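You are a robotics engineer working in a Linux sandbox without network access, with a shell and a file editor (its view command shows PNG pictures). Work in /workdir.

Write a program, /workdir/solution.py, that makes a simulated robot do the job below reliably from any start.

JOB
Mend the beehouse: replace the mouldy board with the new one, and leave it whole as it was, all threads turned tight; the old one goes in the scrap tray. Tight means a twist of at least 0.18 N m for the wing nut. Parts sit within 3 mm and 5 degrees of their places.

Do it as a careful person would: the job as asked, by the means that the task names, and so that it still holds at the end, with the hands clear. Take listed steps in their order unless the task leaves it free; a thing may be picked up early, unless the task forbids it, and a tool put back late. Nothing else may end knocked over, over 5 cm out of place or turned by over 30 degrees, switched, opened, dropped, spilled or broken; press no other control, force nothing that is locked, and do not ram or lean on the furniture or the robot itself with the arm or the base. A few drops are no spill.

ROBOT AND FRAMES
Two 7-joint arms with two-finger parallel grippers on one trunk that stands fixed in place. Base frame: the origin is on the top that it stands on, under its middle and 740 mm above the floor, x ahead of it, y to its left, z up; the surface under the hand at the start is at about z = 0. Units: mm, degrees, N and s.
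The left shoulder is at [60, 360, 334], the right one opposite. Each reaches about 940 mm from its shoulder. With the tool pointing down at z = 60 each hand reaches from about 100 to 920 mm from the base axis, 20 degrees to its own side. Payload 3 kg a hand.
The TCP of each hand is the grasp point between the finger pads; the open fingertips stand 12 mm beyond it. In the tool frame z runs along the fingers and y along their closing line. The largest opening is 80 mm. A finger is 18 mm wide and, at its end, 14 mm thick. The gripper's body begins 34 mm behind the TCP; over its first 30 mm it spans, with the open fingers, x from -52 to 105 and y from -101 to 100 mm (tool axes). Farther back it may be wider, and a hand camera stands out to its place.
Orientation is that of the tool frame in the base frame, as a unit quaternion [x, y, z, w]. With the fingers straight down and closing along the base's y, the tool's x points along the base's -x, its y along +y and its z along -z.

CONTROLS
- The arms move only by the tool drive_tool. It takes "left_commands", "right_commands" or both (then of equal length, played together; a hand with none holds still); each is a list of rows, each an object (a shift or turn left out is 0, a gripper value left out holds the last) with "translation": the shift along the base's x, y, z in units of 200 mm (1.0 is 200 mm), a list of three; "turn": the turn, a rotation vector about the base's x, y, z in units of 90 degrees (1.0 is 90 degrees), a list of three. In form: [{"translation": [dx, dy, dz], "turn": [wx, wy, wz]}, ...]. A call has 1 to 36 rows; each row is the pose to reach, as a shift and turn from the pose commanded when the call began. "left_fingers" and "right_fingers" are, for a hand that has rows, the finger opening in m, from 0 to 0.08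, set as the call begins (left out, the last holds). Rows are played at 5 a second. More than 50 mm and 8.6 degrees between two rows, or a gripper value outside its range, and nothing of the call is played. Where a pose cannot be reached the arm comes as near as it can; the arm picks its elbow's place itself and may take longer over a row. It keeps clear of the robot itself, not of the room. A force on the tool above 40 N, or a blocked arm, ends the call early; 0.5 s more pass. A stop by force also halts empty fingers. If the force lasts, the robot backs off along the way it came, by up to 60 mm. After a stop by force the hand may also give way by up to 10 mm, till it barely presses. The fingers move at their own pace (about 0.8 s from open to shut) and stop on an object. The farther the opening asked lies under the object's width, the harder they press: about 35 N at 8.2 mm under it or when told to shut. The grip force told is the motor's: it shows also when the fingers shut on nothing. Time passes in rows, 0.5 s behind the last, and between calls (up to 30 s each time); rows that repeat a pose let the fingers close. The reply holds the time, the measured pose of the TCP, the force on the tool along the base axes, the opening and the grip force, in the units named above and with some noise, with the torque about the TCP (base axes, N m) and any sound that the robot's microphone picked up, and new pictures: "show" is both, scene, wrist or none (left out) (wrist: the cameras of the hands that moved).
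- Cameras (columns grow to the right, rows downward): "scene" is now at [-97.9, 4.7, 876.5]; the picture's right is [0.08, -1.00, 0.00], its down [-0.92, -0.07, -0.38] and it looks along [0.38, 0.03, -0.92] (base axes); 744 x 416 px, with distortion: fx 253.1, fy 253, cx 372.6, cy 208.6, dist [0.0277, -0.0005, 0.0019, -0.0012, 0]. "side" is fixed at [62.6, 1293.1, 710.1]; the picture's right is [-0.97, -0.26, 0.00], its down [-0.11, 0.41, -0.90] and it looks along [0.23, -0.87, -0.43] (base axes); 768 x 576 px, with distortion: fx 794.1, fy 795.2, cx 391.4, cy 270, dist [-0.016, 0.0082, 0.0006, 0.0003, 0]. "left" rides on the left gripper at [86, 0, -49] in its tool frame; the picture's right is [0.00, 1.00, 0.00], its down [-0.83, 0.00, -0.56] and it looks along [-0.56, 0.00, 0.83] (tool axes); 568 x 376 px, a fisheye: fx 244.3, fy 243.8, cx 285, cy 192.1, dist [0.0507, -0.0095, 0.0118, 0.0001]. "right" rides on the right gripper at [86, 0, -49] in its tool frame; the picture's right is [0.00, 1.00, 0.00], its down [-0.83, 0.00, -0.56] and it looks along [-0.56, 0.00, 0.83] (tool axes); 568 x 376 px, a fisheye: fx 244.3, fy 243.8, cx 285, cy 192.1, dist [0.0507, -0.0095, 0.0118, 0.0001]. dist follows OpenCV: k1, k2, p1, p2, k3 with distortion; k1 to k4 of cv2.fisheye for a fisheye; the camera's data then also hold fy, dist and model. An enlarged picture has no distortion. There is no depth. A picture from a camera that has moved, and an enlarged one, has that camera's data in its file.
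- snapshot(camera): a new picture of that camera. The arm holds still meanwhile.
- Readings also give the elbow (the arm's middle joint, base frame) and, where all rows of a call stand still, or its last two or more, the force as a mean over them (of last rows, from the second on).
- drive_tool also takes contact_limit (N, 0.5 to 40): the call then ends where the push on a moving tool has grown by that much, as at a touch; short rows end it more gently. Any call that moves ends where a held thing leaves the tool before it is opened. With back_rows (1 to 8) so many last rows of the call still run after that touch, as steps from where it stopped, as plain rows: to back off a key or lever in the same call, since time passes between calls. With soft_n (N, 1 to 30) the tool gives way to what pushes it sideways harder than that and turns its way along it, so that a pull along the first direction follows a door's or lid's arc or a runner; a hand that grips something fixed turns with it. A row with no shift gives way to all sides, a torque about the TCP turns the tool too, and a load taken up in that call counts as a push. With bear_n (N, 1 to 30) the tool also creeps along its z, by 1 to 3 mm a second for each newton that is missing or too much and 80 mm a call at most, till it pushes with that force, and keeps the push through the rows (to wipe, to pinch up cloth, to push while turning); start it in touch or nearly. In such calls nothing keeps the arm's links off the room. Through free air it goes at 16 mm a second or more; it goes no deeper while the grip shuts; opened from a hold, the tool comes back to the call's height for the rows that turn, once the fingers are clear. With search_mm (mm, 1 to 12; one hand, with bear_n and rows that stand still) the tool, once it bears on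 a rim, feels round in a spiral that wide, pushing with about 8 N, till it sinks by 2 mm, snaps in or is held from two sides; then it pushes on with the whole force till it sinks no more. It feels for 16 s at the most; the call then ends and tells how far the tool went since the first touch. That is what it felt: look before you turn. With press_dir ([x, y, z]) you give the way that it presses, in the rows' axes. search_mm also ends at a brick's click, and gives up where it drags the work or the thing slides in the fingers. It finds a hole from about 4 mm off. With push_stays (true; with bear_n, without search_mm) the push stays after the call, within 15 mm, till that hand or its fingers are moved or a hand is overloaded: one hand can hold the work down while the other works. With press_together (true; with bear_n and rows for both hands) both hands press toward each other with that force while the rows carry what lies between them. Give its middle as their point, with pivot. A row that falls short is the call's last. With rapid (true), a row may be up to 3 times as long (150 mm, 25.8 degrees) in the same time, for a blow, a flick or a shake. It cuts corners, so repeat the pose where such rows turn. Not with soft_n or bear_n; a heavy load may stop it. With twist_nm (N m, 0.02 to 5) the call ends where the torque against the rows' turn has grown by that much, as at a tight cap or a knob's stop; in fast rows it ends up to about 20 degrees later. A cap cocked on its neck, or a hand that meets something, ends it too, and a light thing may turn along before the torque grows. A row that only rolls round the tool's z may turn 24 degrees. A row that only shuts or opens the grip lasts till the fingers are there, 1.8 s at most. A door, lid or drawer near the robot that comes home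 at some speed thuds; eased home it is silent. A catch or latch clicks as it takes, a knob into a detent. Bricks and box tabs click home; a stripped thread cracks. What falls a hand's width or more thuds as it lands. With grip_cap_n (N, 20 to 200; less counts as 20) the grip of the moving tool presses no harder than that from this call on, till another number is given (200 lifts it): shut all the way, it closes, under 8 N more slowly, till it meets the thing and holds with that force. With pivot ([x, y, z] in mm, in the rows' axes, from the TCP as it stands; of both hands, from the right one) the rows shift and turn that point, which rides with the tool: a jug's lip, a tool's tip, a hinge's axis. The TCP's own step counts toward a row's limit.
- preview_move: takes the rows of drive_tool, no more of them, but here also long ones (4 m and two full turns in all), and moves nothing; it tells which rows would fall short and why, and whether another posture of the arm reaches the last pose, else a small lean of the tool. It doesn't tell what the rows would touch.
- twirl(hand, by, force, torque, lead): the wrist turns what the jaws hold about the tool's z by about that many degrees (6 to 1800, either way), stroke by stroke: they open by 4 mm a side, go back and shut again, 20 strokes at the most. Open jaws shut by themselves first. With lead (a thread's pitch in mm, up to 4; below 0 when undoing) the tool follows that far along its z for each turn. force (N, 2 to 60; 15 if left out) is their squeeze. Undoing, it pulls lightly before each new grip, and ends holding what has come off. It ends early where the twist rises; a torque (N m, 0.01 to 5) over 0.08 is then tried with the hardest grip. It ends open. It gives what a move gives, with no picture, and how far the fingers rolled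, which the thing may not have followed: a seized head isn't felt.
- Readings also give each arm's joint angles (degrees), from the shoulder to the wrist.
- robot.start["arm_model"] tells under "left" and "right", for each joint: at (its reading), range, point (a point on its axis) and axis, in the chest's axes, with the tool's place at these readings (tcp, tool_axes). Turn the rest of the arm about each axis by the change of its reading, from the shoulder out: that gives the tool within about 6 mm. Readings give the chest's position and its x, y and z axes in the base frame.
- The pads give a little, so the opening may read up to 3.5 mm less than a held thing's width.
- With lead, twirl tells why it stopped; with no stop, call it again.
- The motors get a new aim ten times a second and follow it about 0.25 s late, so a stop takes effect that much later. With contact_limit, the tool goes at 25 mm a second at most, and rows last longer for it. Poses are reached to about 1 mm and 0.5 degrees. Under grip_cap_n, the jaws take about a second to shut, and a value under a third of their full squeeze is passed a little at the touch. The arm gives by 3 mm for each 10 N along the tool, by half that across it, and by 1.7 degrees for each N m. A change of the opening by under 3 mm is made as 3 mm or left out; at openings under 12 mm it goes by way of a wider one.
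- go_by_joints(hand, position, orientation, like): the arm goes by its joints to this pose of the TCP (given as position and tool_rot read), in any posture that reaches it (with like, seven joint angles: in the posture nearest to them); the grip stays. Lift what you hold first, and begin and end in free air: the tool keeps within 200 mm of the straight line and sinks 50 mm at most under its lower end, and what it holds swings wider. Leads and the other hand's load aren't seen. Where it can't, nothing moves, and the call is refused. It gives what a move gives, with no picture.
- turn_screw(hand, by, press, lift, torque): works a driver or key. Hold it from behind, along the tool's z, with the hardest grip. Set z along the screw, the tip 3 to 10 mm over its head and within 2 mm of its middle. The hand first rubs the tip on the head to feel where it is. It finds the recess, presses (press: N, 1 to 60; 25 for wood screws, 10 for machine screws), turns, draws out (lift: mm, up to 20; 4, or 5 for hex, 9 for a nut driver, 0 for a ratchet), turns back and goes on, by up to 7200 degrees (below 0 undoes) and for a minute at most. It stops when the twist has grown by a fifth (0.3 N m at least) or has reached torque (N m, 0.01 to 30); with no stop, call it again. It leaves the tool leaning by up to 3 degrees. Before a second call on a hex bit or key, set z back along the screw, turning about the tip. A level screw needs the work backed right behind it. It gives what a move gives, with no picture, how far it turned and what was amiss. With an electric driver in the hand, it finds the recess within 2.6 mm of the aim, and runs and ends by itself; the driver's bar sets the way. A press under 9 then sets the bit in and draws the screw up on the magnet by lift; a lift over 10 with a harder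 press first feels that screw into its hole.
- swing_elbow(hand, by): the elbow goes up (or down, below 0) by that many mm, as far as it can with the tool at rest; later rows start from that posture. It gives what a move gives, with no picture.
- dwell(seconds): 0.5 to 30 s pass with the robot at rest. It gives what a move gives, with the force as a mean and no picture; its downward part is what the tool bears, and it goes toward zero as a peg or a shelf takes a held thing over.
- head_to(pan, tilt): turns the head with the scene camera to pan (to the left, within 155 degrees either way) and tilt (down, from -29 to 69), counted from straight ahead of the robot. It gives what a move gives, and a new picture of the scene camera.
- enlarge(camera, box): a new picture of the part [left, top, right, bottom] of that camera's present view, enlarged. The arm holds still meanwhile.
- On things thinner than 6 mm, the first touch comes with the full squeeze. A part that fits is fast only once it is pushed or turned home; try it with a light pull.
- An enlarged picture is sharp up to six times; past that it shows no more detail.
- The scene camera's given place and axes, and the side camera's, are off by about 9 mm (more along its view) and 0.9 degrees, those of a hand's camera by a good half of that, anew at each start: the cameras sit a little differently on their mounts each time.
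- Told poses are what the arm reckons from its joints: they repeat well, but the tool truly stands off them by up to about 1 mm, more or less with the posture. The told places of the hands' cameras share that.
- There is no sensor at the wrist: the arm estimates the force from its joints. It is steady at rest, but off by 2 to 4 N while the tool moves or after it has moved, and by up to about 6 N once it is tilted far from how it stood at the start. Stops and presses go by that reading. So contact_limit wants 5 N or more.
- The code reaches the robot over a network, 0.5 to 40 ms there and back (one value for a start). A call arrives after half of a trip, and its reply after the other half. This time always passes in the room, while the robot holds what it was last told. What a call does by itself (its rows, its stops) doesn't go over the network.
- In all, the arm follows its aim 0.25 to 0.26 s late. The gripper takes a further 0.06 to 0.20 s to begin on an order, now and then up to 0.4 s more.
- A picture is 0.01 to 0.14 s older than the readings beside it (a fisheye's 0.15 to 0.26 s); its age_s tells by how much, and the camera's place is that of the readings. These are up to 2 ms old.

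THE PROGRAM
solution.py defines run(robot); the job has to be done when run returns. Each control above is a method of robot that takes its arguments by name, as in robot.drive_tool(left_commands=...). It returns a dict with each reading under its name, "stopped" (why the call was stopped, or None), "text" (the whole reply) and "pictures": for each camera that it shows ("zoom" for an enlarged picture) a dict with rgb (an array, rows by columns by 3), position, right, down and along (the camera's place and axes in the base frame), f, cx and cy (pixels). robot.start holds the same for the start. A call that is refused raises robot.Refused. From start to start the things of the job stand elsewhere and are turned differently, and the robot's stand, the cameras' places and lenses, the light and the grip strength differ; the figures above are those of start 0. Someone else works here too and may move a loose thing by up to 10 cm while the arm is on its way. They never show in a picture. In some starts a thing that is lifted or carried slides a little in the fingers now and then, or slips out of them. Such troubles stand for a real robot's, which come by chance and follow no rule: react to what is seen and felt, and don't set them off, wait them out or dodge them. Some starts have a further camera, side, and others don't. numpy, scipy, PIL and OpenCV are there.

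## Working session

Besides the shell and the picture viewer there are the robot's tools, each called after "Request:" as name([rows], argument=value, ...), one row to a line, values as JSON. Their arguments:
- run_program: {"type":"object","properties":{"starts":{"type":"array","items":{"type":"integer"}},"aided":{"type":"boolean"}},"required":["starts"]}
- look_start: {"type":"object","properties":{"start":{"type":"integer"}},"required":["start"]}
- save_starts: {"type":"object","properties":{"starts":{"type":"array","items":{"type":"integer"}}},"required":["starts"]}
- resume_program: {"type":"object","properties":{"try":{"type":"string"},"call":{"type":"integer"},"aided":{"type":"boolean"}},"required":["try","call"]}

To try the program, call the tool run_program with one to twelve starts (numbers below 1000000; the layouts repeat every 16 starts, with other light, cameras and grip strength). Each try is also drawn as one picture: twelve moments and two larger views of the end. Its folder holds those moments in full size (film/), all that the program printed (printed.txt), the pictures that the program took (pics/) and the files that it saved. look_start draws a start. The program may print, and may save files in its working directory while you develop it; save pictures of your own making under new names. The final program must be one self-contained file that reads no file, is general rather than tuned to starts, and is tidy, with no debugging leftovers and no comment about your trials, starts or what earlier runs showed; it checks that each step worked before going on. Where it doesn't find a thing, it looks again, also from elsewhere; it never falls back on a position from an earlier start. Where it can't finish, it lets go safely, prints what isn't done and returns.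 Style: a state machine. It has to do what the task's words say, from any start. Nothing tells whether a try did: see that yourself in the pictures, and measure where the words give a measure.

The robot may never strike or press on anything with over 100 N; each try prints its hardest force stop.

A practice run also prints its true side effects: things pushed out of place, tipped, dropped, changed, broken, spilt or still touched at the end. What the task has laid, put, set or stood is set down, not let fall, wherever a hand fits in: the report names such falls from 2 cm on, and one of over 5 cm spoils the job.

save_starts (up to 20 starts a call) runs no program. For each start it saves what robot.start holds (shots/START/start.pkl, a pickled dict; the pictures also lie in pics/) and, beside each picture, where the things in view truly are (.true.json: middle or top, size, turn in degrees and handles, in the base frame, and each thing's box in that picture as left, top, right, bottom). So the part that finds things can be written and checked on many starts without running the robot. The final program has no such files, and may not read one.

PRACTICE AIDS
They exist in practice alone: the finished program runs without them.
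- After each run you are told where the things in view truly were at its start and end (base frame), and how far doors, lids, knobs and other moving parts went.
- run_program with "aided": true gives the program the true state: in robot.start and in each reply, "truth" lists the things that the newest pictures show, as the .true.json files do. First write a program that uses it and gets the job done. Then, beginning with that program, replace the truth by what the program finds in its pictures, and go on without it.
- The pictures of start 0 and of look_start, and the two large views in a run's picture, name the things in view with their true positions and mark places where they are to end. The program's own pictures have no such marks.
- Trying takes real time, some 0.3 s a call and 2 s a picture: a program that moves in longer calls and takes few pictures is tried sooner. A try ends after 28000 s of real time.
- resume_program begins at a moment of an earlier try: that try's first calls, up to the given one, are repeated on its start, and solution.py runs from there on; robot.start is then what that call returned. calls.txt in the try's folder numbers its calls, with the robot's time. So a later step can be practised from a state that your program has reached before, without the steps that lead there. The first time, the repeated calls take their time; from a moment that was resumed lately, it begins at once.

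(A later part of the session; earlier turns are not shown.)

Request:
run_program(starts=[16,17,18,19,20,21,23,24,25,26,28,30], aided=true)

```text
start 16: the program ran to its end; ended at 464 s after 233 calls; force stops 0; side effects: none; picture: runs/021_start16/film.png
truly, at the start (base frame, mm): blue nest board middle [285.0, 170.0, 30.0], turned -90.0 degrees; white nest board middle [285.0, 170.0, 46.0], turned -90.0 degrees; red nest board middle [285.0, 170.0, 62.0], turned -90.0 degrees; new board middle [267.0, 373.0, 8.0], turned -178.0 degrees; green nest board middle [285.0, 170.0, 94.0], turned -90.0 degrees; orange nest board middle [285.0, 170.0, 110.0], turned -90.0 degrees; nest roof middle [285.0, 170.0, 133.0], turned -90.0 degrees; wing nut middle [240.0, 170.0, 158.0], turned -90.0 degrees; wing nut middle [330.0, 170.0, 158.0], turned -90.0 degrees; mouldy board middle [285.0, 170.0, 78.0], turned -90.0 degrees; scrap tray top [208.0, -84.0, 4.0], turned -75.0 degrees; leaflet middle [600.0, 98.0, 133.0], turned -88.0 degrees
truly, at the end (base frame, mm): blue nest board middle [285.0, 169.0, 30.0], turned -90.0 degrees; white nest board middle [285.0, 169.0, 46.0], turned -90.0 degrees; red nest board middle [285.0, 169.0, 62.0], turned -90.0 degrees; new board middle [375.0, 11.0, 8.0], turned 45.0 degrees; green nest board middle [360.0, -335.0, 8.0], turned -105.0 degrees; orange nest board middle [390.0, 326.0, 8.0], turned 105.0 degrees; nest roof middle [376.0, -169.0, 15.0], turned -60.0 degrees; wing nut middle [645.0, -274.0, 10.0], turned -166.0 degrees; wing nut middle [585.0, -199.0, 10.0], turned -57.0 degrees; mouldy board middle [540.0, -320.0, 8.0], turned 45.0 degrees; scrap tray top [208.0, -84.0,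 4.0], turned -75.0 degrees
Mishap: the board 6 does not lie where it was put
Mishap: the right hand cannot get at the board 3
Mishap: the right hand cannot get at the board 3
Mishap: the right hand cannot get at the board 3
Not done: the roof is not on the rods; the board 5 is not on the rods; the board 6 is not on the rods; the board 4 is not on the rods; the new board is not on the rods; the near wing nut is not known to be tight; the far wing nut is not known to be tight; the mouldy board is not in the tray

start 17: the program ran to its end; ended at 828 s after 533 calls; force stops 0; side effects: none; picture: runs/021_start17/film.png
truly, at the start (base frame, mm): blue nest board middle [235.0, 170.0, 30.0], turned -90.0 degrees; white nest board middle [235.0, 170.0, 46.0], turned -90.0 degrees; red nest board middle [235.0, 170.0, 62.0], turned -90.0 degrees; new board middle [359.0, 345.0, 8.0], turned 76.0 degrees; green nest board middle [235.0, 170.0, 94.0], turned -90.0 degrees; orange nest board middle [235.0, 170.0, 110.0], turned -90.0 degrees; nest roof middle [235.0, 170.0, 133.0], turned -90.0 degrees; wing nut middle [190.0, 170.0, 158.0], turned -90.0 degrees; wing nut middle [280.0, 170.0, 158.0], turned -90.0 degrees; mouldy board middle [235.0, 170.0, 78.0], turned -90.0 degrees; scrap tray top [295.0, -125.0, 4.0], turned -122.0 degrees; leaflet middle [583.0, 154.0, 133.0], turned -90.0 degrees; scrap tray middle [295.0, -125.0, 14.0], turned -122.0 degrees
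truly, at the end (base frame, mm): blue nest board middle [235.0, 163.0, 30.0], turned -96.0 degrees; white nest board middle [236.0, 163.0, 46.0], turned -96.0 degrees; red nest board middle [236.0, 163.0, 62.0], turned -96.0 degrees; new board middle [236.0, 163.0, 78.0], turned -96.0 degrees; green nest board middle [236.0, 163.0, 94.0], turned -96.0 degrees; orange nest board middle [236.0, 162.0, 110.0], turned -96.0 degrees; nest roof middle [236.0, 163.0, 133.0], turned -96.0 degrees; wing nut middle [191.0, 168.0, 157.0], turned 19.0 degrees; wing nut middle [526.0, -171.0, 10.0], turned 164.0 degrees; mouldy board middle [294.0, -128.0, 12.0], turned 58.0 degrees; scrap tray top [295.0, -125.0, 4.0], turned -122.0 degrees
The near wing nut bears 0.65 N m.
Mishap: the right hand cannot get at the far wing nut
Mishap: the right hand cannot get at the far wing nut
Mishap: the right hand cannot get at the far wing nut
Mishap: the far wing nut is not where it was
Not done: the far wing nut is not known to be tight

start 18: the program ran to its end; ended at 844 s after 598 calls; force stops 0; side effects: none; picture: runs/021_start18/film.png
truly, at the start (base frame, mm): blue nest board middle [285.0, 120.0, 30.0], turned -90.0 degrees; white nest board middle [285.0, 120.0, 46.0], turned -90.0 degrees; red nest board middle [285.0, 120.0, 62.0], turned -90.0 degrees; new board middle [319.0, 343.0, 8.0], turned -78.0 degrees; green nest board middle [285.0, 120.0, 94.0], turned -90.0 degrees; orange nest board middle [285.0, 120.0, 110.0], turned -90.0 degrees; nest roof middle [285.0, 120.0, 133.0], turned -90.0 degrees; wing nut middle [240.0, 120.0, 158.0], turned -90.0 degrees; wing nut middle [330.0, 120.0, 158.0], turned -90.0 degrees; mouldy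 board middle [285.0, 120.0, 78.0], turned -90.0 degrees; scrap tray top [204.0, -145.0, 4.0], turned -94.0 degrees; leaflet middle [577.0, 0.0, 133.0], turned -88.0 degrees
truly, at the end (base frame, mm): blue nest board middle [285.0, 121.0, 30.0], turned -90.0 degrees; white nest board middle [285.0, 121.0, 45.0], turned -90.0 degrees; red nest board middle [285.0, 121.0, 61.0], turned -90.0 degrees; new board middle [286.0, 121.0, 77.0], turned -90.0 degrees; green nest board middle [285.0, 120.0, 93.0], turned -90.0 degrees; orange nest board middle [286.0, 121.0, 109.0], turned -90.0 degrees; nest roof middle [285.0, 120.0, 132.0], turned -90.0 degrees; wing nut middle [240.0, 121.0, 157.0], turned 41.0 degrees; wing nut middle [330.0, 120.0, 157.0], turned -68.0 degrees; mouldy board middle [202.0, -145.0, 12.0], turned 85.0 degrees; scrap tray top [204.0, -145.0, 4.0], turned -94.0 degrees
The near wing nut bears 0.77 N m.
The far wing nut bears 0.71 N m.
Done.

start 19: the program ran to its end; ended at 860 s after 604 calls; force stops 0; side effects: none; picture: runs/021_start19/film.png
truly, at the start (base frame, mm): blue nest board middle [285.0, 120.0, 30.0], turned -90.0 degrees; white nest board middle [285.0, 120.0, 46.0], turned -90.0 degrees; red nest board middle [285.0, 120.0, 62.0], turned -90.0 degrees; new board middle [279.0, 360.0, 8.0], turned 136.0 degrees; green nest board middle [285.0, 120.0, 94.0], turned -90.0 degrees; orange nest board middle [285.0, 120.0, 110.0], turned -90.0 degrees; nest roof middle [285.0, 120.0, 133.0], turned -90.0 degrees; wing nut middle [240.0, 120.0, 158.0], turned -90.0 degrees; wing nut middle [330.0, 120.0, 158.0], turned -90.0 degrees; mouldy board middle [285.0, 120.0, 78.0], turned -90.0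 degrees; scrap tray top [278.0, -190.0, 4.0], turned -58.0 degrees; leaflet middle [604.0, 224.0, 133.0], turned -91.0 degrees
truly, at the end (base frame, mm): blue nest board middle [283.0, 120.0, 30.0], turned -91.0 degrees; white nest board middle [283.0, 120.0, 45.0], turned -91.0 degrees; red nest board middle [283.0, 120.0, 61.0], turned -91.0 degrees; new board middle [283.0, 120.0, 77.0], turned -91.0 degrees; green nest board middle [283.0, 120.0, 93.0], turned -91.0 degrees; orange nest board middle [283.0, 119.0, 109.0], turned -90.0 degrees; nest roof middle [284.0, 119.0, 132.0], turned -90.0 degrees; wing nut middle [238.0, 121.0, 157.0], turned 23.0 degrees; wing nut middle [328.0, 119.0, 157.0], turned -71.0 degrees; mouldy board middle [278.0, -188.0, 12.0], turned -58.0 degrees; scrap tray top [278.0, -191.0, 4.0], turned -58.0 degrees
The near wing nut bears 0.43 N m.
The far wing nut bears 0.52 N m.
Done.

start 20: the program ran to its end; ended at 349 s after 175 calls; force stops 0; side effects: none; picture: runs/021_start20/film.png
truly, at the start (base frame, mm): blue nest board middle [285.0, 120.0, 30.0], turned -90.0 degrees; white nest board middle [285.0, 120.0, 46.0], turned -90.0 degrees; red nest board middle [285.0, 120.0, 62.0], turned -90.0 degrees; new board middle [218.0, 496.0, 8.0], turned -48.0 degrees; green nest board middle [285.0, 120.0, 94.0], turned -90.0 degrees; orange nest board middle [285.0, 120.0, 110.0], turned -90.0 degrees; nest roof middle [285.0, 120.0, 133.0], turned -90.0 degrees; wing nut middle [240.0, 120.0, 158.0], turned -90.0 degrees; wing nut middle [330.0, 120.0, 158.0], turned -90.0 degrees; mouldy board middle [285.0, 120.0, 78.0], turned -90.0 degrees; scrap tray top [211.0, -167.0, 4.0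], turned -107.0 degrees; leaflet middle [572.0, 89.0, 133.0], turned -79.0 degrees
truly, at the end (base frame, mm): blue nest board middle [285.0, 119.0, 30.0], turned -90.0 degrees; white nest board middle [285.0, 119.0, 46.0], turned -90.0 degrees; red nest board middle [285.0, 119.0, 62.0], turned -90.0 degrees; new board middle [330.0, 295.0, 8.0], turned -104.0 degrees; green nest board middle [285.0, 119.0, 94.0], turned -90.0 degrees; orange nest board middle [285.0, 119.0, 110.0], turned -90.0 degrees; nest roof middle [330.0, -34.0, 15.0], turned 75.0 degrees; wing nut middle [644.0, -274.0, 10.0], turned -175.0 degrees; wing nut middle [569.0, -214.0, 10.0], turned -44.0 degrees; mouldy board middle [285.0, 119.0, 78.0], turned -90.0 degrees; scrap tray top [211.0, -167.0, 4.0], turned -107.0 degrees
Mishap: the board 6 is not where it was
Mishap: the board 6 is not where it was
Mishap: the board 6 is not where it was
Mishap: the board 6 is not where it was
Not done: the roof is not on the rods; the new board is not on the rods; the near wing nut is not known to be tight; the far wing nut is not known to be tight; the mouldy board is not in the tray

start 21: the program ran to its end; ended at 331 s after 162 calls; force stops 0; side effects: none; picture: runs/021_start21/film.png
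truly, at the start (base frame, mm): blue nest board middle [285.0, 170.0, 30.0], turned -90.0 degrees; white nest board middle [285.0, 170.0, 46.0], turned -90.0 degrees; red nest board middle [285.0, 170.0, 62.0], turned -90.0 degrees; new board middle [354.0, 325.0, 8.0], turned 56.0 degrees; green nest board middle [285.0, 170.0, 94.0], turned -90.0 degrees; orange nest board middle [285.0, 170.0, 110.0], turned -90.0 degrees; nest roof middle [285.0, 170.0, 133.0], turned -90.0 degrees; wing nut middle [240.0, 170.0, 158.0], turned -90.0 degrees; wing nut middle [330.0, 170.0, 158.0], turned -90.0 degrees; mouldy board middle [285.0, 170.0, 78.0], turned -90.0 degrees; scrap tray top [257.0, -72.0, 4.0], turned -75.0 degrees; leaflet middle [570.0, 48.0, 133.0], turned -84.0 degrees
truly, at the end (base frame, mm): blue nest board middle [285.0, 169.0, 30.0], turned -90.0 degrees; white nest board middle [285.0, 169.0, 46.0], turned -90.0 degrees; red nest board middle [285.0, 169.0, 62.0], turned -90.0 degrees; new board middle [436.0, -185.0, 8.0], turned 60.0 degrees; green nest board middle [285.0, 169.0, 94.0], turned -90.0 degrees; orange nest board middle [615.0, -290.0, 8.0], turned -135.0 degrees; nest roof middle [435.0, -319.0, 15.0], turned -105.0 degrees; wing nut middle [270.0, 55.0, 10.0], turned -83.0 degrees; wing nut middle [420.0, 55.0, 10.0], turned -178.0 degrees; mouldy board middle [285.0, 169.0, 78.0], turned -90.0 degrees; scrap tray top [257.0, -72.0, 4.0], turned -75.0 degrees
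Mishap: the right hand has no free way
Mishap: the right hand has no free way
Mishap: the right hand has no free way
Mishap: the right hand has no free way
Not done: the board 6 is not on the rods; the roof is not on the rods; the new board is not on the rods; the near wing nut is not known to be tight; the far wing nut is not known to be tight; the mouldy board is not in the tray

start 23: the program ran to its end; ended at 884 s after 623 calls; force stops 0; side effects: none; picture: runs/021_start23/film.png
truly, at the start (base frame, mm): blue nest board middle [285.0, 170.0, 30.0], turned -90.0 degrees; white nest board middle [285.0, 170.0, 46.0], turned -90.0 degrees; red nest board middle [285.0, 170.0, 62.0], turned -90.0 degrees; new board middle [271.0, 435.0, 8.0], turned 126.0 degrees; green nest board middle [285.0, 170.0, 94.0], turned -90.0 degrees; orange nest board middle [285.0, 170.0, 110.0], turned -90.0 degrees; nest roof middle [285.0, 170.0, 133.0], turned -90.0 degrees; wing nut middle [240.0, 170.0, 158.0], turned -90.0 degrees; wing nut middle [330.0, 170.0, 158.0], turned -90.0 degrees; mouldy board middle [285.0, 170.0, 78.0], turned -90.0 degrees; scrap tray top [318.0, -216.0, 4.0], turned -74.0 degrees; leaflet middle [577.0, 78.0, 133.0], turned -85.0 degrees
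truly, at the end (base frame, mm): blue nest board middle [284.0, 170.0, 30.0], turned -91.0 degrees; white nest board middle [284.0, 170.0, 45.0], turned -91.0 degrees; red nest board middle [284.0, 170.0, 61.0], turned -91.0 degrees; new board middle [285.0, 169.0, 77.0], turned -91.0 degrees; green nest board middle [284.0, 170.0, 93.0], turned -90.0 degrees; orange nest board middle [285.0, 170.0, 109.0], turned -90.0 degrees; nest roof middle [284.0, 170.0, 132.0], turned -90.0 degrees; wing nut middle [239.0, 170.0, 157.0], turned 19.0 degrees; wing nut middle [329.0, 169.0, 157.0], turned -76.0 degrees; mouldy board middle [321.0, -214.0, 12.0], turned -74.0 degrees; scrap tray top [318.0, -216.0, 4.0], turned -74.0 degrees
The near wing nut bears 0.64 N m.
The far wing nut bears 0.67 N m.
Done.

start 24: the program ran to its end; ended at 749 s after 477 calls; force stops 0; side effects: none; picture: runs/021_start24/film.png
truly, at the start (base frame, mm): blue nest board middle [235.0, 170.0, 30.0], turned -90.0 degrees; white nest board middle [235.0, 170.0, 46.0], turned -90.0 degrees; red nest board middle [235.0, 170.0, 62.0], turned -90.0 degrees; new board middle [409.0, 387.0, 8.0], turned 143.0 degrees; green nest board middle [235.0, 170.0, 94.0], turned -90.0 degrees; orange nest board middle [235.0, 170.0, 110.0], turned -90.0 degrees; nest roof middle [235.0, 170.0, 133.0], turned -90.0 degrees; wing nut middle [190.0, 170.0, 158.0], turned -90.0 degrees; wing nut middle [280.0, 170.0, 158.0], turned -90.0 degrees; mouldy board middle [235.0, 170.0, 78.0], turned -90.0 degrees; scrap tray top [229.0, -183.0, 4.0], turned -113.0 degrees; leaflet middle [555.0, 70.0, 133.0], turned -84.0 degrees
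truly, at the end (base frame, mm): blue nest board middle [236.0, 167.0, 30.0], turned -92.0 degrees; white nest board middle [236.0, 167.0, 46.0], turned -92.0 degrees; red nest board middle [236.0, 167.0, 62.0], turned -92.0 degrees; new board middle [236.0, 168.0, 78.0], turned 89.0 degrees; green nest board middle [237.0, 168.0, 94.0], turned -91.0 degrees; orange nest board middle [235.0, 167.0, 110.0], turned -91.0 degrees; nest roof middle [235.0, 167.0, 132.0], turned -91.0 degrees; wing nut middle [191.0, 169.0, 157.0], turned 16.0 degrees; wing nut middle [215.0, 40.0, 7.0], turned 108.0 degrees; mouldy board middle [227.0, -180.0, 12.0], turned 67.0 degrees; scrap tray top [232.0, -178.0, 4.0], turned -113.0 degrees
Mishap: the right hand was stopped in row 11 (right hand): the held thing left the tool; the commanded pose is now the measured one
Mishap: the board 5 does not go on the rods as it is held
The near wing nut bears 0.83 N m.
Mishap: the far wing nut is not where it was
Mishap: the far wing nut is not where it was
Not done: the far wing nut is not known to be tight

start 25: the program ran to its end; ended at 924 s after 640 calls; force stops 0; side effects: none; picture: runs/021_start25/film.png
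truly, at the start (base frame, mm): blue nest board middle [235.0, 70.0, 30.0], turned -90.0 degrees; white nest board middle [235.0, 70.0, 46.0], turned -90.0 degrees; red nest board middle [235.0, 70.0, 62.0], turned -90.0 degrees; new board middle [104.0, 195.0, 8.0], turned 92.0 degrees; green nest board middle [235.0, 70.0, 94.0], turned -90.0 degrees; orange nest board middle [235.0, 70.0, 110.0], turned -90.0 degrees; nest roof middle [235.0, 70.0, 133.0], turned -90.0 degrees; wing nut middle [190.0, 70.0, 158.0], turned -90.0 degrees; wing nut middle [280.0, 70.0, 158.0], turned -90.0 degrees; mouldy board middle [235.0, 70.0, 78.0], turned -90.0 degrees; scrap tray top [383.0, -301.0, 4.0], turned -52.0 degrees; leaflet middle [528.0, 94.0, 133.0], turned -74.0 degrees; scrap tray middle [383.0, -301.0, 14.0], turned -52.0 degrees
truly, at the end (base frame, mm): blue nest board middle [234.0, 69.0, 30.0], turned -90.0 degrees; white nest board middle [235.0, 69.0, 45.0], turned -90.0 degrees; red nest board middle [235.0, 69.0, 61.0], turned -90.0 degrees; new board middle [235.0, 70.0, 77.0], turned -90.0 degrees; green nest board middle [235.0, 70.0, 93.0], turned -90.0 degrees; orange nest board middle [235.0, 69.0, 109.0], turned -90.0 degrees; nest roof middle [235.0, 70.0, 132.0], turned -90.0 degrees; wing nut middle [189.0, 69.0, 157.0], turned 9.0 degrees; wing nut middle [279.0, 70.0, 157.0], turned -71.0 degrees; mouldy board middle [382.0, -299.0, 12.0], turned -52.0 degrees; scrap tray top [383.0, -301.0, 4.0], turned -52.0 degrees
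Mishap: the new board has slipped
The near wing nut bears 0.56 N m.
The far wing nut bears 0.64 N m.
Done.

start 26: the program ran to its end; ended at 933 s after 650 calls; force stops 0; side effects: none; picture: runs/021_start26/film.png
truly, at the start (base frame, mm): blue nest board middle [285.0, 120.0, 30.0], turned -90.0 degrees; white nest board middle [285.0, 120.0, 46.0], turned -90.0 degrees; red nest board middle [285.0, 120.0, 62.0], turned -90.0 degrees; new board middle [228.0, 275.0, 8.0], turned 131.0 degrees; green nest board middle [285.0, 120.0, 94.0], turned -90.0 degrees; orange nest board middle [285.0, 120.0, 110.0], turned -90.0 degrees; nest roof middle [285.0, 120.0, 133.0], turned -90.0 degrees; wing nut middle [240.0, 120.0, 158.0], turned -90.0 degrees; wing nut middle [330.0, 120.0, 158.0], turned -90.0 degrees; mouldy board middle [285.0, 120.0, 78.0], turned -90.0 degrees; scrap tray top [334.0, -250.0, 4.0], turned -119.0 degrees; leaflet middle [611.0, 217.0, 133.0], turned -102.0 degrees
truly, at the end (base frame, mm): blue nest board middle [287.0, 120.0, 30.0], turned -90.0 degrees; white nest board middle [287.0, 120.0, 45.0], turned -90.0 degrees; red nest board middle [287.0, 120.0, 61.0], turned -90.0 degrees; new board middle [286.0, 121.0, 77.0], turned -90.0 degrees; green nest board middle [286.0, 120.0, 93.0], turned -90.0 degrees; orange nest board middle [286.0, 120.0, 109.0], turned -90.0 degrees; nest roof middle [286.0, 120.0, 132.0], turned -90.0 degrees; wing nut middle [242.0, 121.0, 157.0], turned 17.0 degrees; wing nut middle [332.0, 120.0, 157.0], turned -74.0 degrees; mouldy board middle [333.0, -247.0, 12.0], turned 61.0 degrees; scrap tray top [334.0, -250.0, 4.0], turned -119.0 degrees
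The near wing nut bears 0.56 N m.
The far wing nut bears 0.52 N m.
Done.

start 28: the program ran to its end; ended at 927 s after 630 calls; force stops 0; side effects: none; picture: runs/021_start28/film.png
truly, at the start (base frame, mm): blue nest board middle [285.0, 220.0, 30.0], turned -90.0 degrees; white nest board middle [285.0, 220.0, 46.0], turned -90.0 degrees; red nest board middle [285.0, 220.0, 62.0], turned -90.0 degrees; new board middle [267.0, 589.0, 8.0], turned -16.0 degrees; green nest board middle [285.0, 220.0, 94.0], turned -90.0 degrees; orange nest board middle [285.0, 220.0, 110.0], turned -90.0 degrees; nest roof middle [285.0, 220.0, 133.0], turned -90.0 degrees; wing nut middle [240.0, 220.0, 158.0], turned -90.0 degrees; wing nut middle [330.0, 220.0, 158.0], turned -90.0 degrees; mouldy board middle [285.0, 220.0, 78.0], turned -90.0 degrees; scrap tray top [198.0, -141.0, 4.0], turned -80.0 degrees; leaflet middle [585.0, 155.0, 133.0], turned -74.0 degrees; slate foot middle [285.0, 220.0, 81.0], turned -90.0 degrees
truly, at the end (base frame, mm): blue nest board middle [285.0, 220.0, 30.0], turned -90.0 degrees; white nest board middle [285.0, 220.0, 45.0], turned -90.0 degrees; red nest board middle [285.0, 220.0, 61.0], turned -90.0 degrees; new board middle [286.0, 220.0, 77.0], turned -90.0 degrees; green nest board middle [286.0, 220.0, 93.0], turned -90.0 degrees; orange nest board middle [286.0, 220.0, 109.0], turned -90.0 degrees; nest roof middle [286.0, 220.0, 132.0], turned -90.0 degrees; wing nut middle [240.0, 220.0, 157.0], turned 17.0 degrees; wing nut middle [330.0, 219.0, 157.0], turned -81.0 degrees; mouldy board middle [193.0, -141.0, 12.0], turned 100.0 degrees; scrap tray top [198.0, -141.0, 4.0], turned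 -80.0 degrees
The near wing nut bears 0.71 N m.
The far wing nut bears 0.49 N m.
Done.

start 30: the program ran to its end; ended at 141 s after 212 calls; force stops 0; side effects: nest yellow is still touched; picture: runs/021_start30/film.png
truly, at the start (base frame, mm): blue nest board middle [285.0, 220.0, 30.0], turned -90.0 degrees; white nest board middle [285.0, 220.0, 46.0], turned -90.0 degrees; red nest board middle [285.0, 220.0, 62.0], turned -90.0 degrees; new board middle [289.0, 402.0, 8.0], turned -61.0 degrees; green nest board middle [285.0, 220.0, 94.0], turned -90.0 degrees; orange nest board middle [285.0, 220.0, 110.0], turned -90.0 degrees; nest roof middle [285.0, 220.0, 133.0], turned -90.0 degrees; wing nut middle [240.0, 220.0, 158.0], turned -90.0 degrees; wing nut middle [330.0, 220.0, 158.0], turned -90.0 degrees; mouldy board middle [285.0, 220.0, 78.0], turned -90.0 degrees; scrap tray top [230.0, -160.0, 4.0], turned -105.0 degrees; leaflet middle [549.0, 165.0, 133.0], turned -85.0 degrees; slate foot middle [285.0, 220.0, 81.0], turned -90.0 degrees
truly, at the end (base frame, mm): blue nest board middle [285.0, 220.0, 30.0], turned -90.0 degrees; white nest board middle [285.0, 220.0, 46.0], turned -90.0 degrees; red nest board middle [285.0, 220.0, 62.0], turned -90.0 degrees; new board middle [288.0, 402.0, 33.0], turned -61.0 degrees; green nest board middle [285.0, 220.0, 94.0], turned -90.0 degrees; orange nest board middle [285.0, 220.0, 110.0], turned -90.0 degrees; nest roof middle [285.0, 220.0, 133.0], turned -90.0 degrees; wing nut middle [240.0, 220.0, 158.0], turned -90.0 degrees; wing nut middle [330.0, 220.0, 158.0], turned -90.0 degrees; mouldy board middle [285.0, 220.0, 78.0], turned -90.0 degrees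; scrap tray top [230.0, -160.0, 4.0], turned -105.0 degrees; slate foot middle [285.0, 220.0, 81.0], turned -90.0 degrees; leaflet middle [549.0, 165.0, 133.0], turned -85.0 degrees
Mishap: the left hand was stopped in row 1 (left hand): the arm was blocked (arm near the robot's body); the commanded pose is now the measured one
Mishap: the left hand was left short of its aim
Mishap: there is no place for the new board
Mishap: there is no place for the new board
Not done: the new board is not on the rods; the near wing nut is not known to be tight; the far wing nut is not known to be tight; the mouldy board is not in the tray
```

```bash
cd /workdir; ctx(){ grep -n -m1 -B$2 -A$3 'PRINT Mishap' runs/021_start$1/log.txt | cut -c1-260; echo ------; }; ctx 16 22 14; ctx 20 14 22; ctx 21 12 8
```

```text
212-#163 335.0 r n7 [272.5 168.2 160.2] -0 F[-2 2 2] T0.13 g69.6 j[73 18 -5 123 2 40 66]  
213-   look 25 #164
214-   track beehouse True 0.66 [285.1 168.3 0.0 -0.1] err[0.1 -0.7 -70.0 -0.1] tilt0
215-#165 336.5 r n2 [272.5 168.2 138.6] -0 F[-2 1 1] T0.17 g69.6 j[72 20 -4 123 3 37 66]  
216-#166 338.0 r n5 [272.0 168.6 117.2] -0 F[-2 -0 1] T-0.03 g69.6 j[72 22 -4 123 3 34 66]  
217-#167 339.6 r n2 [271.8 168.6 116.4] -0 F[-2 -0 -0] T0.01 g57.6 j[72 23 -4 123 3 34 66]  
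218-#168 342.8 r n13 [272.5 167.9 197.7] -0 F[-1 1 -4] T0.03 g57.6 j[72 14 -4 122 2 44 67]  
219-   look 26 #169
220-   fit [ 0.6 -0.3  0.2] [-0. -0. -0.] 0.78
221-   hold board 6 [-13.3  -0.3  13.8] err[-0.2 -0.4 -0.2 -0.2] tilt0
222-> set_down right 
223-#171 350.4 r n32 [402.9 328.0 58.6] -165 F[1 0 -1] T0.04 g57.6 j[53 63 17 62 -18 57 -124]  
224-   look 27 #172
225-   fit [-0.1  0.1  0.3] [-0.  -0.2  0.1] 0.78
226-   hold board 6 [-13.2  -0.1  13.5] err[0.2 -0.3 0.1 0.3] tilt0
227-#173 353.5 r n11 [402.7 328.9 13.7] -165 F[0 2 2] T0.10 g57.6 j[54 68 16 59 -19 55 -124] row 11 (right changed by as much as was asked; the 
228-   lower 0.2
229-#174 355.5 r n6 [402.3 329.1 58.7] -165 F[-1 2 -0] T-0.04 g69.6 j[53 63 17 62 -18 57 -124]  
230-   look 28 #175
231-   track board 6 False 0.00 [390.0 325.0 0.0 -165.0] err[0.0 -1.0 0.0 0.0] tilt0
232-   seek [324.0 42.0 0.0 -40.0] 0.49
233-   track board 6 False 0.46,0.46 [324.0 42.0 0.0 140.0] err[-66.0 -284.0 0.0 -55.0] tilt0
234:PRINT Mishap: the board 6 does not lie where it was put
235-== recover at call 175
236-> clear right
237-#176 361.4 r n21 [403.0 329.2 230.2] -165 F[-1 1 -0] T0.00 g80.0 j[52 50 20 60 -16 73 -125]  
238-> trace board 6
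239-> find board 6
240-#178 369.1 r n33 [300.7 -600.1 520.4] 0 F[-1 1 -1] T-0.07 g80.0 j[-25 -39 -13 126 -8 93 -36]  
241-#179 fold [-43.1, 0.8, -11.9, 89.8, 0.0, 89.2, -0.3]
242-#181 376.8 l n17 [439.4 320.0 329.7] -6 F[-0 -1 1] T-0.04 g80.0 j[-12 -24 17 141 7 72 -6]  
243-   look 29 #182
244-   track board 6 False 0.00 [390.0 325.0 0.0 -165.0] err[0.0 -1.0 0.0 0.0] tilt0
245-   seek [372.0 6.0 0.0 -50.0] 0.65
246-   end 1.1
247-   track board 6 True 0.93 [373.9 9.4 0.0 134.7] err[-16.1 -316.6 0.0 -60.3] tilt0
248-== unstack at call 182
------
190-   look 22 #145
191-   track roof True 0.92 [330.5 -34.7 0.0 165.1] err[0.5 -0.7 0.0 0.1] tilt0
192-== unstack at call 145
193-> view_house
194-#147 306.8 r n28 [273.1 62.9 210.4] 0 F[0 -1 -0] T0.06 g79.9 j[17 -3 46 141 3 41 61]  
195-   look 23 #148
196-   track beehouse True 0.90 [285.1 118.2 0.0 0.3] err[0.1 -0.8 -70.0 0.3] tilt0
197-   end 2.24
198-   examine board 6 False [[0.03, -0.37, 0.0]]
199-> seize right board 6 
200-#150 309.8 r n7 [272.2 117.7 160.6] 1 F[1 -0 -2] T0.16 g69.0 j[22 15 43 132 -17 38 77]  
201-   look 24 #151
202-   track beehouse False 0.00 [285.1 118.2 0.0 0.3] err[0.1 -0.8 -70.0 0.3] tilt0
203-   seek [288.0 120.0 102.0 -0.0] 0.36
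204:PRINT Mishap: the board 6 is not where it was
205-== recover at call 151
206-> clear right
207-#152 313.5 r n10 [272.0 117.9 230.2] 1 F[-0 -0 -1] T0.09 g79.9 j[19 5 48 130 -5 46 69]  
208-> find beehouse
209-#154 316.3 r n11 [307.1 163.8 330.2] 65 F[2 -1 -0] T-0.12 g79.9 j[17 18 53 102 -14 78 10]  
210-   look 25 #155
211-   track beehouse True 0.89 [286.0 118.2 0.0 0.2] err[1.0 -0.8 -70.0 0.2] tilt0
212-== unstack at call 155
213-> seize right board 6 
214-#157 319.6 r n11 [272.6 118.1 161.5] 0 F[-0 0 0] T0.16 g69.0 j[24 14 41 132 -15 37 77]  
215-   look 26 #158
216-   track beehouse False 0.00 [286.0 118.2 0.0 0.2] err[1.0 -0.8 -70.0 0.2] tilt0
217-   seek [294.0 198.0 102.0 -15.0] 0.33
218-PRINT Mishap: the board 6 is not where it was
219-== recover at call 158
220-> clear right
221-#159 323.3 r n10 [272.6 118.0 229.6] 0 F[0 -1 -1] T0.07 g79.9 j[22 5 44 131 -4 46 69]  
222-> find beehouse
223-#161 326.1 r n11 [307.4 163.1 329.4] 65 F[-0 1 -2] T-0.05 g79.9 j[20 17 50 102 -12 77 9]  
224-   look 27 #162
225-   track beehouse True 0.91 [285.7 118.2 0.0 0.2] err[0.7 -0.8 -70.0 0.2] tilt0
226-== unstack at call 162
------
206-#155 315.5 r n22 [605.4 -280.4 60.0] -45 F[-0 -1 0] T0.11 g57.1 j[35 30 -24 126 23 26 38]  
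207-   look 25 #156
208-   fit [-0.6 -0.  -2.8] [0.  3.1 0. ] 0.87
209-   hold board 6 [-11.6  -0.   18.4] err[-0.5 0.4 1.2 -0.1] tilt3
210-#157 318.7 r n10 [606.1 -280.9 17.8] -45 F[1 -0 1] T0.07 g57.1 j[34 37 -22 125 25 19 38] row 10 (right changed by as much as was asked; the 
211-   lower 0.7
212-#158 320.6 r n6 [605.3 -281.1 62.5] -45 F[-0 1 0] T0.03 g69.2 j[38 30 -26 128 21 23 40]  
213-   look 26 #159
214-   end 2.07
215-   track board 6 True 1.00 [614.7 -290.8 0.0 -44.8] err[-0.3 -0.8 0.0 0.2] tilt0
216-== unstack at call 159
217-> view_house
218:PRINT Mishap: the right hand has no free way
219-== recover at call 159
220-> clear right
221-#160 326.1 r n20 [605.7 -280.5 230.0] -45 F[1 -1 -1] T-0.06 g80.1 j[47 8 -38 127 1 43 53]  
222-== unstack at call 160
223-> view_house
224-PRINT Mishap: the right hand has no free way
225-== recover at call 160
226-> clear right
------
```

```bash
cd /workdir && ctx(){ grep -n -m1 -B$2 -A$3 'PRINT Mishap' runs/021_start$1/log.txt | cut -c1-260; echo ------; }; ctx 17 8 26; ctx 25 14 20;  ctx 30 26 14
```

```text
599-#413 640.2 r n30 [568.5 -199.0 58.6] -17 F[-1 -1 -1] T-0.03 g45.6 j[7 26 9 130 -9 25 41]  
600-   look 111 #414
601-   track far wing nut False 0.00 [568.8 -199.2 0.0 -16.9] err[43.8 -29.2 0.0 -6.9] tilt0
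602-   seek [534.0 -174.0 0.0 -5.0] 0.78
603-   track far wing nut True 0.88 [528.8 -173.5 0.0 -10.7] err[3.8 -3.5 0.0 -0.7] tilt0
604-#416 642.5 r n4 [528.9 -173.6 60.0] -11 F[-1 -2 -1] T-0.11 g45.6 j[10 23 11 136 -11 22 40]  
605-   look 112 #417
606-   track far wing nut True 0.83 [523.5 -169.8 0.0 -9.4] err[-1.5 0.2 0.0 0.6] tilt0
607:PRINT Mishap: the right hand cannot get at the far wing nut
608-== recover at call 417
609-> clear right
610-#418 647.8 r n20 [528.7 -173.5 229.5] -11 F[-1 -0 -3] T-0.15 g57.7 j[7 1 15 134 0 45 32]  
611-> trace far wing nut
612-> find far wing nut
613-#420 649.8 r n7 [570.3 -150.3 329.4] 22 F[-2 -1 -0] T-0.07 g79.7 j[7 7 16 109 -2 75 2]  
614-   look 113 #421
615-   track far wing nut True 0.79 [524.0 -170.7 0.0 -9.4] err[-1.0 -0.7 0.0 0.6] tilt0
616-== fasten at call 421
617-> drag far wing nut
618-#424 653.6 r n9 [511.7 -165.1 77.4] 71 F[-1 -2 -2] T-0.09 g0.0 j[5 20 17 138 -14 23 -38]  
619-   look 114 #425
620-   track far wing nut True 0.82 [524.5 -170.1 0.0 -9.6] err[-0.5 -0.1 0.0 0.4] tilt0
621-#426 655.4 r n3 [512.7 -164.6 45.3] 71 F[-1 -2 -2] T-0.03 g0.0 j[7 25 14 137 -17 20 -36]  
622-#427 656.9 r n5 [511.9 -164.8 32.3] 71 F[-2 -2 1] T-0.03 g0.0 j[8 27 13 136 -18 18 -35] row 5 (right changed by as much as was asked; the  
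623-#428 663.0 r n28 [452.7 -165.1 30.3] 71 F[0 -2 -1] T-0.10 g0.0 j[11 22 11 146 -20 12 -30]  
624-#429 664.8 r n6 [452.4 -165.2 90.5] 71 F[-2 -0 -2] T-0.16 g0.0 j[5 12 20 149 -10 20 -37]  
625-> find far wing nut
626-#431 667.0 r n8 [519.7 -149.1 329.9] 25 F[-2 -2 0] T-0.16 g79.7 j[5 -1 20 118 0 73 -0]  
627-   look 115 #432
628-   track far wing nut False 0.00 [473.5 -170.1 0.0 -9.6] err[-51.5 -0.1 0.0 1.4] tilt0
629-   seek [528.0 -174.0 0.0 -10.0] 0.9
630-   track far wing nut True 0.78 [524.0 -171.0 0.0 -8.6] err[-1.0 -1.0 0.0 2.4] tilt0
631-> drag far wing nut
632-#435 670.9 r n9 [511.7 -165.5 76.8] 72 F[-2 -1 -1] T-0.04 g0.0 j[4 20 18 138 -14 23 -38]  
633-   look 116 #436
------
275-   track new board True 0.89 [184.8 251.7 0.0 -177.6] err[0.8 -0.3 0.0 0.4] tilt0
276-#192 370.6 r n2 [196.6 252.1 36.3] -177 F[0 0 2] T0.05 g68.6 j[37 52 43 105 -51 45 -75]  
277-#193 372.2 r n5 [196.9 252.1 14.3] -177 F[0 -1 1] T0.11 g68.6 j[38 54 41 104 -52 43 -74]  
278-#194 374.2 r n2 [196.9 252.0 14.3] -177 F[0 -1 0] T0.08 g57.5 j[38 54 41 104 -52 43 -74]  
279-#195 376.4 r n8 [197.1 250.4 58.3] -177 F[0 -5 -4] T0.44 g57.5 j[36 50 45 106 -49 46 -76]  
280-   look 36 #196
281-   fit [-5.8  0.4 -7.7] [0.1 7.  0.2] 0.39
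282-   fit [-2.7  0.1 -2.9] [ 0.4 12.   0.7] 0.79
283-   hold new board [-10.    0.1  16.9] err[0.6 0.6 0.1 0.0] tilt13
284-> thread
285-#198 385.4 r n31 [222.7 -8.6 196.6] -1 F[-1 -0 -1] T0.01 g57.5 j[5 -38 72 158 40 40 43]  
286-   look 37 #199
287-   fit [-6.5  0.1 -8.5] [0.1 7.3 0. ] 0.22
288-   fit [-3.6  0.6 -3.8] [ 0.6 15.4 -0.1] 0.5
289:PRINT Mishap: the new board has slipped
290-== recover at call 199
291-> clear right
292-#200 390.5 r n7 [222.9 -8.9 230.1] -2 F[-0 1 -2] T-0.07 g57.5 j[8 -42 66 156 38 46 43]  
293-   look 38 #201
294-   fit [-6.8  0.1 -9. ] [ 0.1  6.9 -0. ] 0.18
295-   fit [14.1  0.5 -8.6] [ 0.5 15.7 -0. ] 0.52
296-> set_down right 
297-#203 396.8 r n13 [290.5 270.7 59.2] 44 F[1 0 2] T0.00 g57.5 j[-72 -51 141 104 45 31 1]  
298-   look 39 #204
299-#205 399.7 r n11 [290.6 271.2 15.2] 44 F[0 -1 2] T0.10 g57.5 j[-76 -55 146 101 46 27 -0] row 11 (right changed by as much as was asked; the 
300-   lower 0.7
301-#206 401.6 r n6 [290.3 270.5 59.7] 44 F[2 2 0] T-0.04 g69.4 j[-73 -50 142 104 44 31 1]  
302-   look 40 #207
303-   end 1.68
304-   track new board True 0.97 [300.2 279.3 0.0 44.4] err[0.2 0.3 0.0 0.4] tilt0
305-> trace new board
306-> find new board
307-#209 404.6 r n9 [318.2 326.3 330.7] 70 F[1 -0 1] T0.02 g80.0 j[-90 -49 140 53 28 93 -11]  
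308-   look 41 #210
309-   end 1.04
------
12-   seek [540.0 156.0 0.0 9.0] 0.87
13-   track leaflet True 0.68 [550.3 165.8 0.0 4.6] 
14-   seek [228.0 -156.0 0.0 -15.0] 1.0
15-   track scrap tray True 0.79 [232.1 -159.2 0.0 -14.9] err[2.1 0.8 10.0 0.1] tiltNone
16-   seek [282.0 396.0 0.0 30.0] 0.84
17-   end 1.39
18-   track new board True 0.89 [286.8 403.5 0.0 29.4] err[-2.2 1.5 0.0 0.4] tilt0
19-> view_house
20-#11 19.6 r n8 [272.1 165.3 209.2] 0 F[1 1 0] T0.03 g80.0 j[38 14 31 122 -10 46 75]  
21-   look 2 #12
22-   track beehouse True 0.82 [284.9 220.1 0.0 0.2] err[-0.1 0.1 -70.0 0.2] tilt0
23-== fetch at call 12
24-   reserved new board[285.0 55.0 0.0 75.0] roof[420.0 -170.0 0.0 75.0] board 6[375.0 -335.0 0.0 150.0] board 5[555.0 -155.0 0.0 75.0] near wing nut[150.0 100.0 0.0 -0.0] far wing nut[390.0 55.0 0.0 165.0]
25-#14 28.4 r n28 [299.3 -600.2 520.4] 0 F[2 1 2] T-0.01 g80.0 j[-11 -43 -22 126 -15 94 -29]  
26-#15 fold [-27.5, 1.0, -27.9, 89.7, 0.7, 89.4, -0.5]
27-#17 35.1 l n12 [329.7 480.2 400.2] 0 F[-0 0 2] T0.04 g80.0 j[-10 -36 -7 140 -10 95 -14]  
28-   look 3 #18
29-   mount [ 0.3 -3.  -2.1] 0.95
30-   preview left hand would fall short: row 22 (row 22: joint 7 at its end (1 is at the shoulder); short by 18.0 mm and 3.0 degrees; another posture of the arm reaches the last pose)
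31-> seize left new board 
32-   preview left hand would fall short: row 22 (row 22: joint 7 at its end (1 is at the shoulder); short by 18.0 mm and 3.0 degrees; another posture of the arm reaches the last pose)
33-#23 49.9 l n26 [321.5 422.9 58.2] -151 F[1 -1 1] T-0.03 g69.0 j[90 -4 -110 172 -18 15 -152]  
34-   look 4 #24
35-   end 0.8
36-   track new board True 0.98 [288.3 402.3 0.0 28.7] err[-0.7 0.3 0.0 -0.3] tilt0
37-#25 51.9 l n2 [321.1 423.1 58.1] -151 F[-0 -0 1] T-0.07 g69.0 j[88 -5 -108 172 -21 15 -150] row 1 (left hand): the arm was blocked (arm near t 
38:PRINT Mishap: the left hand was stopped in row 1 (left hand): the arm was blocked (arm near the robot's body); the commanded pose is now the measured one
39-== recover at call 25
40-> clear left
41-#26 56.9 l n21 [321.3 423.4 230.2] -151 F[0 -0 1] T0.00 g80.0 j[28 -52 -46 167 -35 68 -135]  
42-== fetch at call 26
43-   reserved new board[285.0 55.0 0.0 75.0] roof[420.0 -170.0 0.0 75.0] board 6[375.0 -335.0 0.0 150.0] board 5[555.0 -155.0 0.0 75.0] near wing nut[150.0 100.0 0.0 -0.0] far wing nut[390.0 55.0 0.0 165.0]
44-> seize left new board 
45-#29 63.0 l n6 [323.9 421.3 59.0] -151 F[2 -1 1] T0.02 g69.0 j[89 -4 -108 173 -20 14 -151]  
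46-   look 5 #30
47-   end 0.74
48-   track new board True 0.99 [288.6 402.2 0.0 28.7] err[-0.4 0.2 0.0 -0.3] tilt0
49-#31 65.3 l n2 [323.7 421.0 35.7] -151 F[1 -1 2] T0.02 g69.0 j[135 -11 -164 170 -55 5 -125]  
50-#32 66.8 l n5 [323.6 421.8 14.4] -151 F[0 0 0] T0.07 g69.0 j[129 -20 -162 162 -95 6 -90]  
51-#33 68.1 l n2 [323.5 421.7 14.4] -151 F[-0 -0 0] T0.10 g57.5 j[129 -20 -162 162 -95 6 -90]  
52-#34 69.4 l n8 [323.0 421.3 37.1] -151 F[0 -1 -0] T0.05 g57.5 j[117 -12 -147 169 -60 9 -122]  left hand out of reach, approached as far as the arm can: row 4 (row 4: the arm would meet the robot's body; short by 7.0 mm and 1.0 degrees)
------
```

```bash
cd /workdir && grep -n 'PRINT\|^== ' runs/021_start24/log.txt | cut -c1-150; ctx(){ grep -n -m1 -B$2 -A$3 'PRINT Mishap' runs/021_start$1/log.txt | cut -c1-220; echo ------; }; ctx 24 14 34; grep -n 'hold \|  end ' runs/021_start24/log.txt | cut -c1-120 | tr '\n' ';'
```

```text
1:== survey at call 0
23:== fetch at call 12
54:== unscrew at call 33
110:== unscrew at call 82
157:PRINT Mishap: the right hand was stopped in row 11 (right hand): the held thing left the tool; the commanded pose is now the measured one
158:== recover at call 124
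172:== unscrew at call 130
173:== unstack at call 130
195:== unstack at call 144
224:== unstack at call 161
253:== unstack at call 178
260:== scrap at call 181
296:== restack at call 202
326:== restack at call 221
349:PRINT Mishap: the board 5 does not go on the rods as it is held
350:== recover at call 236
367:== restack at call 244
397:== restack at call 263
435:== restack at call 288
464:== restack at call 307
465:== fasten at call 307
677:PRINT The near wing nut bears 0.83 N m.
678:== fasten at call 459
685:PRINT Mishap: the far wing nut is not where it was
686:== recover at call 463
699:== fasten at call 470
706:PRINT Mishap: the far wing nut is not where it was
711:PRINT Not done: the far wing nut is not known to be tight
143-#114 255.3 r n9 [281.3 168.7 167.9] -156 F[1 -0 1] T-0.05 g14.1 j[50 18 18 122 -8 41 -131]  
144-#115 258.0 r n9 [281.4 168.8 167.9] 24 F[-0 -2 1] T-0.07 g46.2 j[73 17 -6 122 3 41 42]  
145-#116 259.8 r n4 [281.2 168.8 168.0] 90 F[-2 2 -1] T-0.05 g14.1 j[65 17 2 122 -1 41 -23]  
146-#117 260.7 r n2 [281.2 168.8 168.0] 90 F[-0 4 -8] T-0.02 g14.1 j[65 17 2 122 -1 41 -22]  
147-#118 261.4 r n1 [281.2 168.8 168.0] 90 F[-2 1 -1] T-0.02 g14.1 j[65 17 2 122 -1 41 -22]  
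148-   fast True 154.0
149-#119 262.9 r n5 [280.9 168.9 168.0] -156 F[-0 1 -0] T0.07 g14.1 j[50 18 18 122 -9 41 -131]  
150-#120 263.8 r n2 [280.7 168.6 171.5] -156 F[0 1 -1] T0.07 g14.1 j[50 18 18 122 -8 42 -131]  
151-   fast False 154.32
152-#121 265.6 r n6 [280.4 168.2 199.3] -156 F[-2 -1 -1] T0.06 g14.1 j[49 15 19 121 -7 45 -132]  
153-   look 15 #122
154-   hold far wing nut [ 0.  -0.  16.5] err[0.4 -0.8 -2.2 0.3] tilt0
155-> set_down right 
156-#124 268.3 r n33 [337.7 101.9 231.0] 134 F[-1 -1 -0] T-0.09 g0.0 j[46 6 13 128 -2 47 -74] row 11 (right hand): the held thing left the tool; heard: thud
157:PRINT Mishap: the right hand was stopped in row 11 (right hand): the held thing left the tool; the commanded pose is now the measured one
158-== recover at call 124
159-> clear right
160-> trace far wing nut
161-> find far wing nut
162-#126 271.3 r n12 [363.3 144.7 329.4] 59 F[0 -1 0] T-0.18 g79.9 j[50 13 10 100 -2 77 1]  
163-   look 16 #127
164-   track far wing nut False 0.00 [337.7 102.0 0.0 133.9] err[-67.3 32.0 0.0 -52.1] tilt0
165-   seek [222.0 39.0 0.0 -85.0] 0.76
166-   track far wing nut False 0.54 [222.0 39.0 0.0 95.0] err[7.0 -1.0 3.0 -13.0] tilt90
167-#129 274.6 r n10 [260.2 -0.1 400.4] -0 F[0 1 0] T-0.02 g79.9 j[49 -27 10 135 5 71 57]  
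168-   look 17 #130
169-   track far wing nut False 0.00 [337.7 102.0 0.0 133.9] err[-67.3 32.0 0.0 -52.1] tilt0
170-   seek [219.0 42.0 0.0 -60.0] 0.93
171-   track far wing nut True 0.57 [219.5 40.2 0.0 51.4] err[4.5 0.2 3.0 -56.6] tilt90
172-== unscrew at call 130
173-== unstack at call 130
174-> seize right roof 
175-#132 277.6 r n9 [235.3 169.9 194.9] 0 F[-1 -1 -0] T-0.10 g59.8 j[52 13 20 124 -6 44 76]  
176-   look 18 #133
177-   track beehouse True 0.91 [236.4 168.4 0.0 -0.1] err[0.4 -0.6 -70.0 -0.1] tilt0
178-#134 279.3 r n2 [236.3 168.3 172.1] -0 F[0 -1 -0] T-0.09 g59.8 j[52 15 19 125 -8 40 77]  
179-#135 280.8 r n5 [236.7 168.3 150.1] -0 F[-0 -0 -0] T0.01 g59.8 j[53 18 18 126 -9 38 78]  
180-#136 282.1 r n2 [236.6 168.3 150.2] -0 F[-0 -0 0] T0.01 g23.5 j[53 18 18 126 -9 38 78]  
181-#137 284.9 r n11 [236.1 168.3 214.6] -0 F[-1 0 -1] T-0.03 g23.5 j[52 11 20 124 -5 46 76]  
182-   look 19 #138
183-   fit [-0.8 -0.1  0.4] [ 0.1 -0.1  0.2] 0.87
184-   hold roof [ 0.8 -0.1 31.6] err[0.2 0.2 -0.0 -0.1] tilt0
185-> set_down right 
186-#140 289.8 r n19 [299.8 -3.8 77.1] 90 F[-0 -2 -2] T-0.01 g23.5 j[46 12 9 150 -8 18 -28]  
187-   look 20 #141
188-   fit [-0.   0.   0.1] [ 0.1 -0.1 -0. ] 0.87
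189-   hold roof [ 0.8 -0.  31.6] err[0.0 0.2 0.5 0.2] tilt0
190-#142 292.9 r n11 [299.8 -3.7 31.8] 90 F[-0 0 2] T0.09 g23.5 j[48 21 5 148 -12 11 -24] row 11 (right changed by as much as was asked; the 
191-   lower 0.2
------
17:   end -0.69;33:   end 1.56;41:   hold new board [-12.3   0.   13.5] err[0.4 0.3 0.7 0.4] tilt0;46:   hold new board [-11.7  -0.   17.5] err[-0.2 -0.4 0.4 -0.3] tilt4;51:   end 1.33;100:   hold near wing nut [-0.   0.  16.5] err[0.2 -0.2 -2.1 -6.1] tilt0;104:   hold near wing nut [-0.   0.  16.5] err[-0.0 -0.6 -2.6 -5.6] tilt0;154:   hold far wing nut [ 0.  -0.  16.5] err[0.4 -0.8 -2.2 0.3] tilt0;184:   hold roof [ 0.8 -0.1 31.6] err[0.2 0.2 -0.0 -0.1] tilt0;189:   hold roof [ 0.8 -0.  31.6] err[0.0 0.2 0.5 0.2] tilt0;200:   end 1.5;212:   hold board 6 [-12.4  -0.1  13.5] err[0.6 0.2 0.1 0.0] tilt0;217:   hold board 6 [-12.4  -0.1  13.5] err[-0.3 -0.5 0.2 -0.1] tilt0;222:   end 1.85;229:   end 1.42;241:   hold board 5 [-12.2  -0.1  13.3] err[-0.2 0.2 0.4 -0.2] tilt0;246:   hold board 5 [-12.1  -0.1  15.3] err[0.5 -0.9 0.3 -0.2] tilt2;251:   end 1.16;258:   end -0.08;271:   hold board 4 [-11.8  -0.1  16.1] err[-0.1 -0.4 1.1 179.8] tilt3;276:   hold board 4 [-11.8  -0.1  15.9] err[0.6 -0.3 1.0 -179.7] tilt12;281:   hold board 4 [-11.8  -0.1  16. ] err[0.2 -0.1 0.1 179.7] tilt13;288:   end -2.1;294:   end 1.21;300:   end 0.81;308:   hold new board [-13.2  -0.   13.3] err[0.9 -0.0 0.9 0.3] tilt0;313:   hold new board [-13.2  -0.1  13.4] err[-0.2 -0.5 1.0 0.3] tilt0;318:   hold new board [-13.1  -0.1  13.4] err[0.4 -0.5 0.9 0.3] tilt0;330:   end 1.21;338:   hold board 5 [-12.3  -0.1  13. ] err[0.2 -0.3 0.8 0.4] tilt0;343:   hold board 5 [-12.3  -0.1  13. ] err[0.4 -0.4 0.6 -0.2] tilt0;348:   hold board 5 [-11.6  -0.1  17.3] err[-0.3 0.2 -0.1 -0.2] tilt5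;355:   hold board 5 [-11.6  -0.1  17.4] err[0.5 -0.6 1.0 -0.2] tilt5;360:   hold board 5 [-11.7  -0.1  17.3] err[0.0 -0.0 0.7 0.2] tilt0;365:   end 1.15;371:   end 1.31;379:   hold board 5 [-12.6  -0.1  12.7] err[0.4 -1.1 0.9 0.2] tilt0;384:   hold board 5 [-12.3  -0.1  15.5] err[0.6 0.2 -0.0 -0.0] tilt2;389:   hold board 5 [-12.3  -0.1  15.5] err[-0.1 -0.4 0.3 -0.2] tilt0;401:   end 1.81;405:   end 2.7;409:   end 1.79;417:   hold board 6 [-13.   -0.1  13.7] err[-0.3 -0.7 0.9 -0.3] tilt0;422:   hold board 6 [-13.   -0.1  13.7] err[-0.0 -0.1 0.5 0.1] tilt0;427:   hold board 6 [-13.   -0.1  13.8] err[-0.1 -0.4 1.2 0.1] tilt0;446:   hold roof [ 0.3 -0.  31.8] err[0.7 -0.2 0.7 0.5] tilt0;451:   hold roof [ 0.3 -0.  31.9] err[0.3 -0.2 -0.1 0.2] tilt1;456:   hold roof [ 0.3 -0.  31.9] err[0.3 -0.1 0.3 0.2] tilt0;475:   hold near wing nut [ 0. -0. 14.] err[-0.3 0.1 -0.1 -0.2] tilt0;479:   hold near wing nut [ 0. -0. 14.] err[-0.3 -0.7 -0.6 0.3] tilt0;483:   hold near wing nut [ 0. -0. 14.] err[0.2 0.4 -0.9 0.3] tilt0;
```

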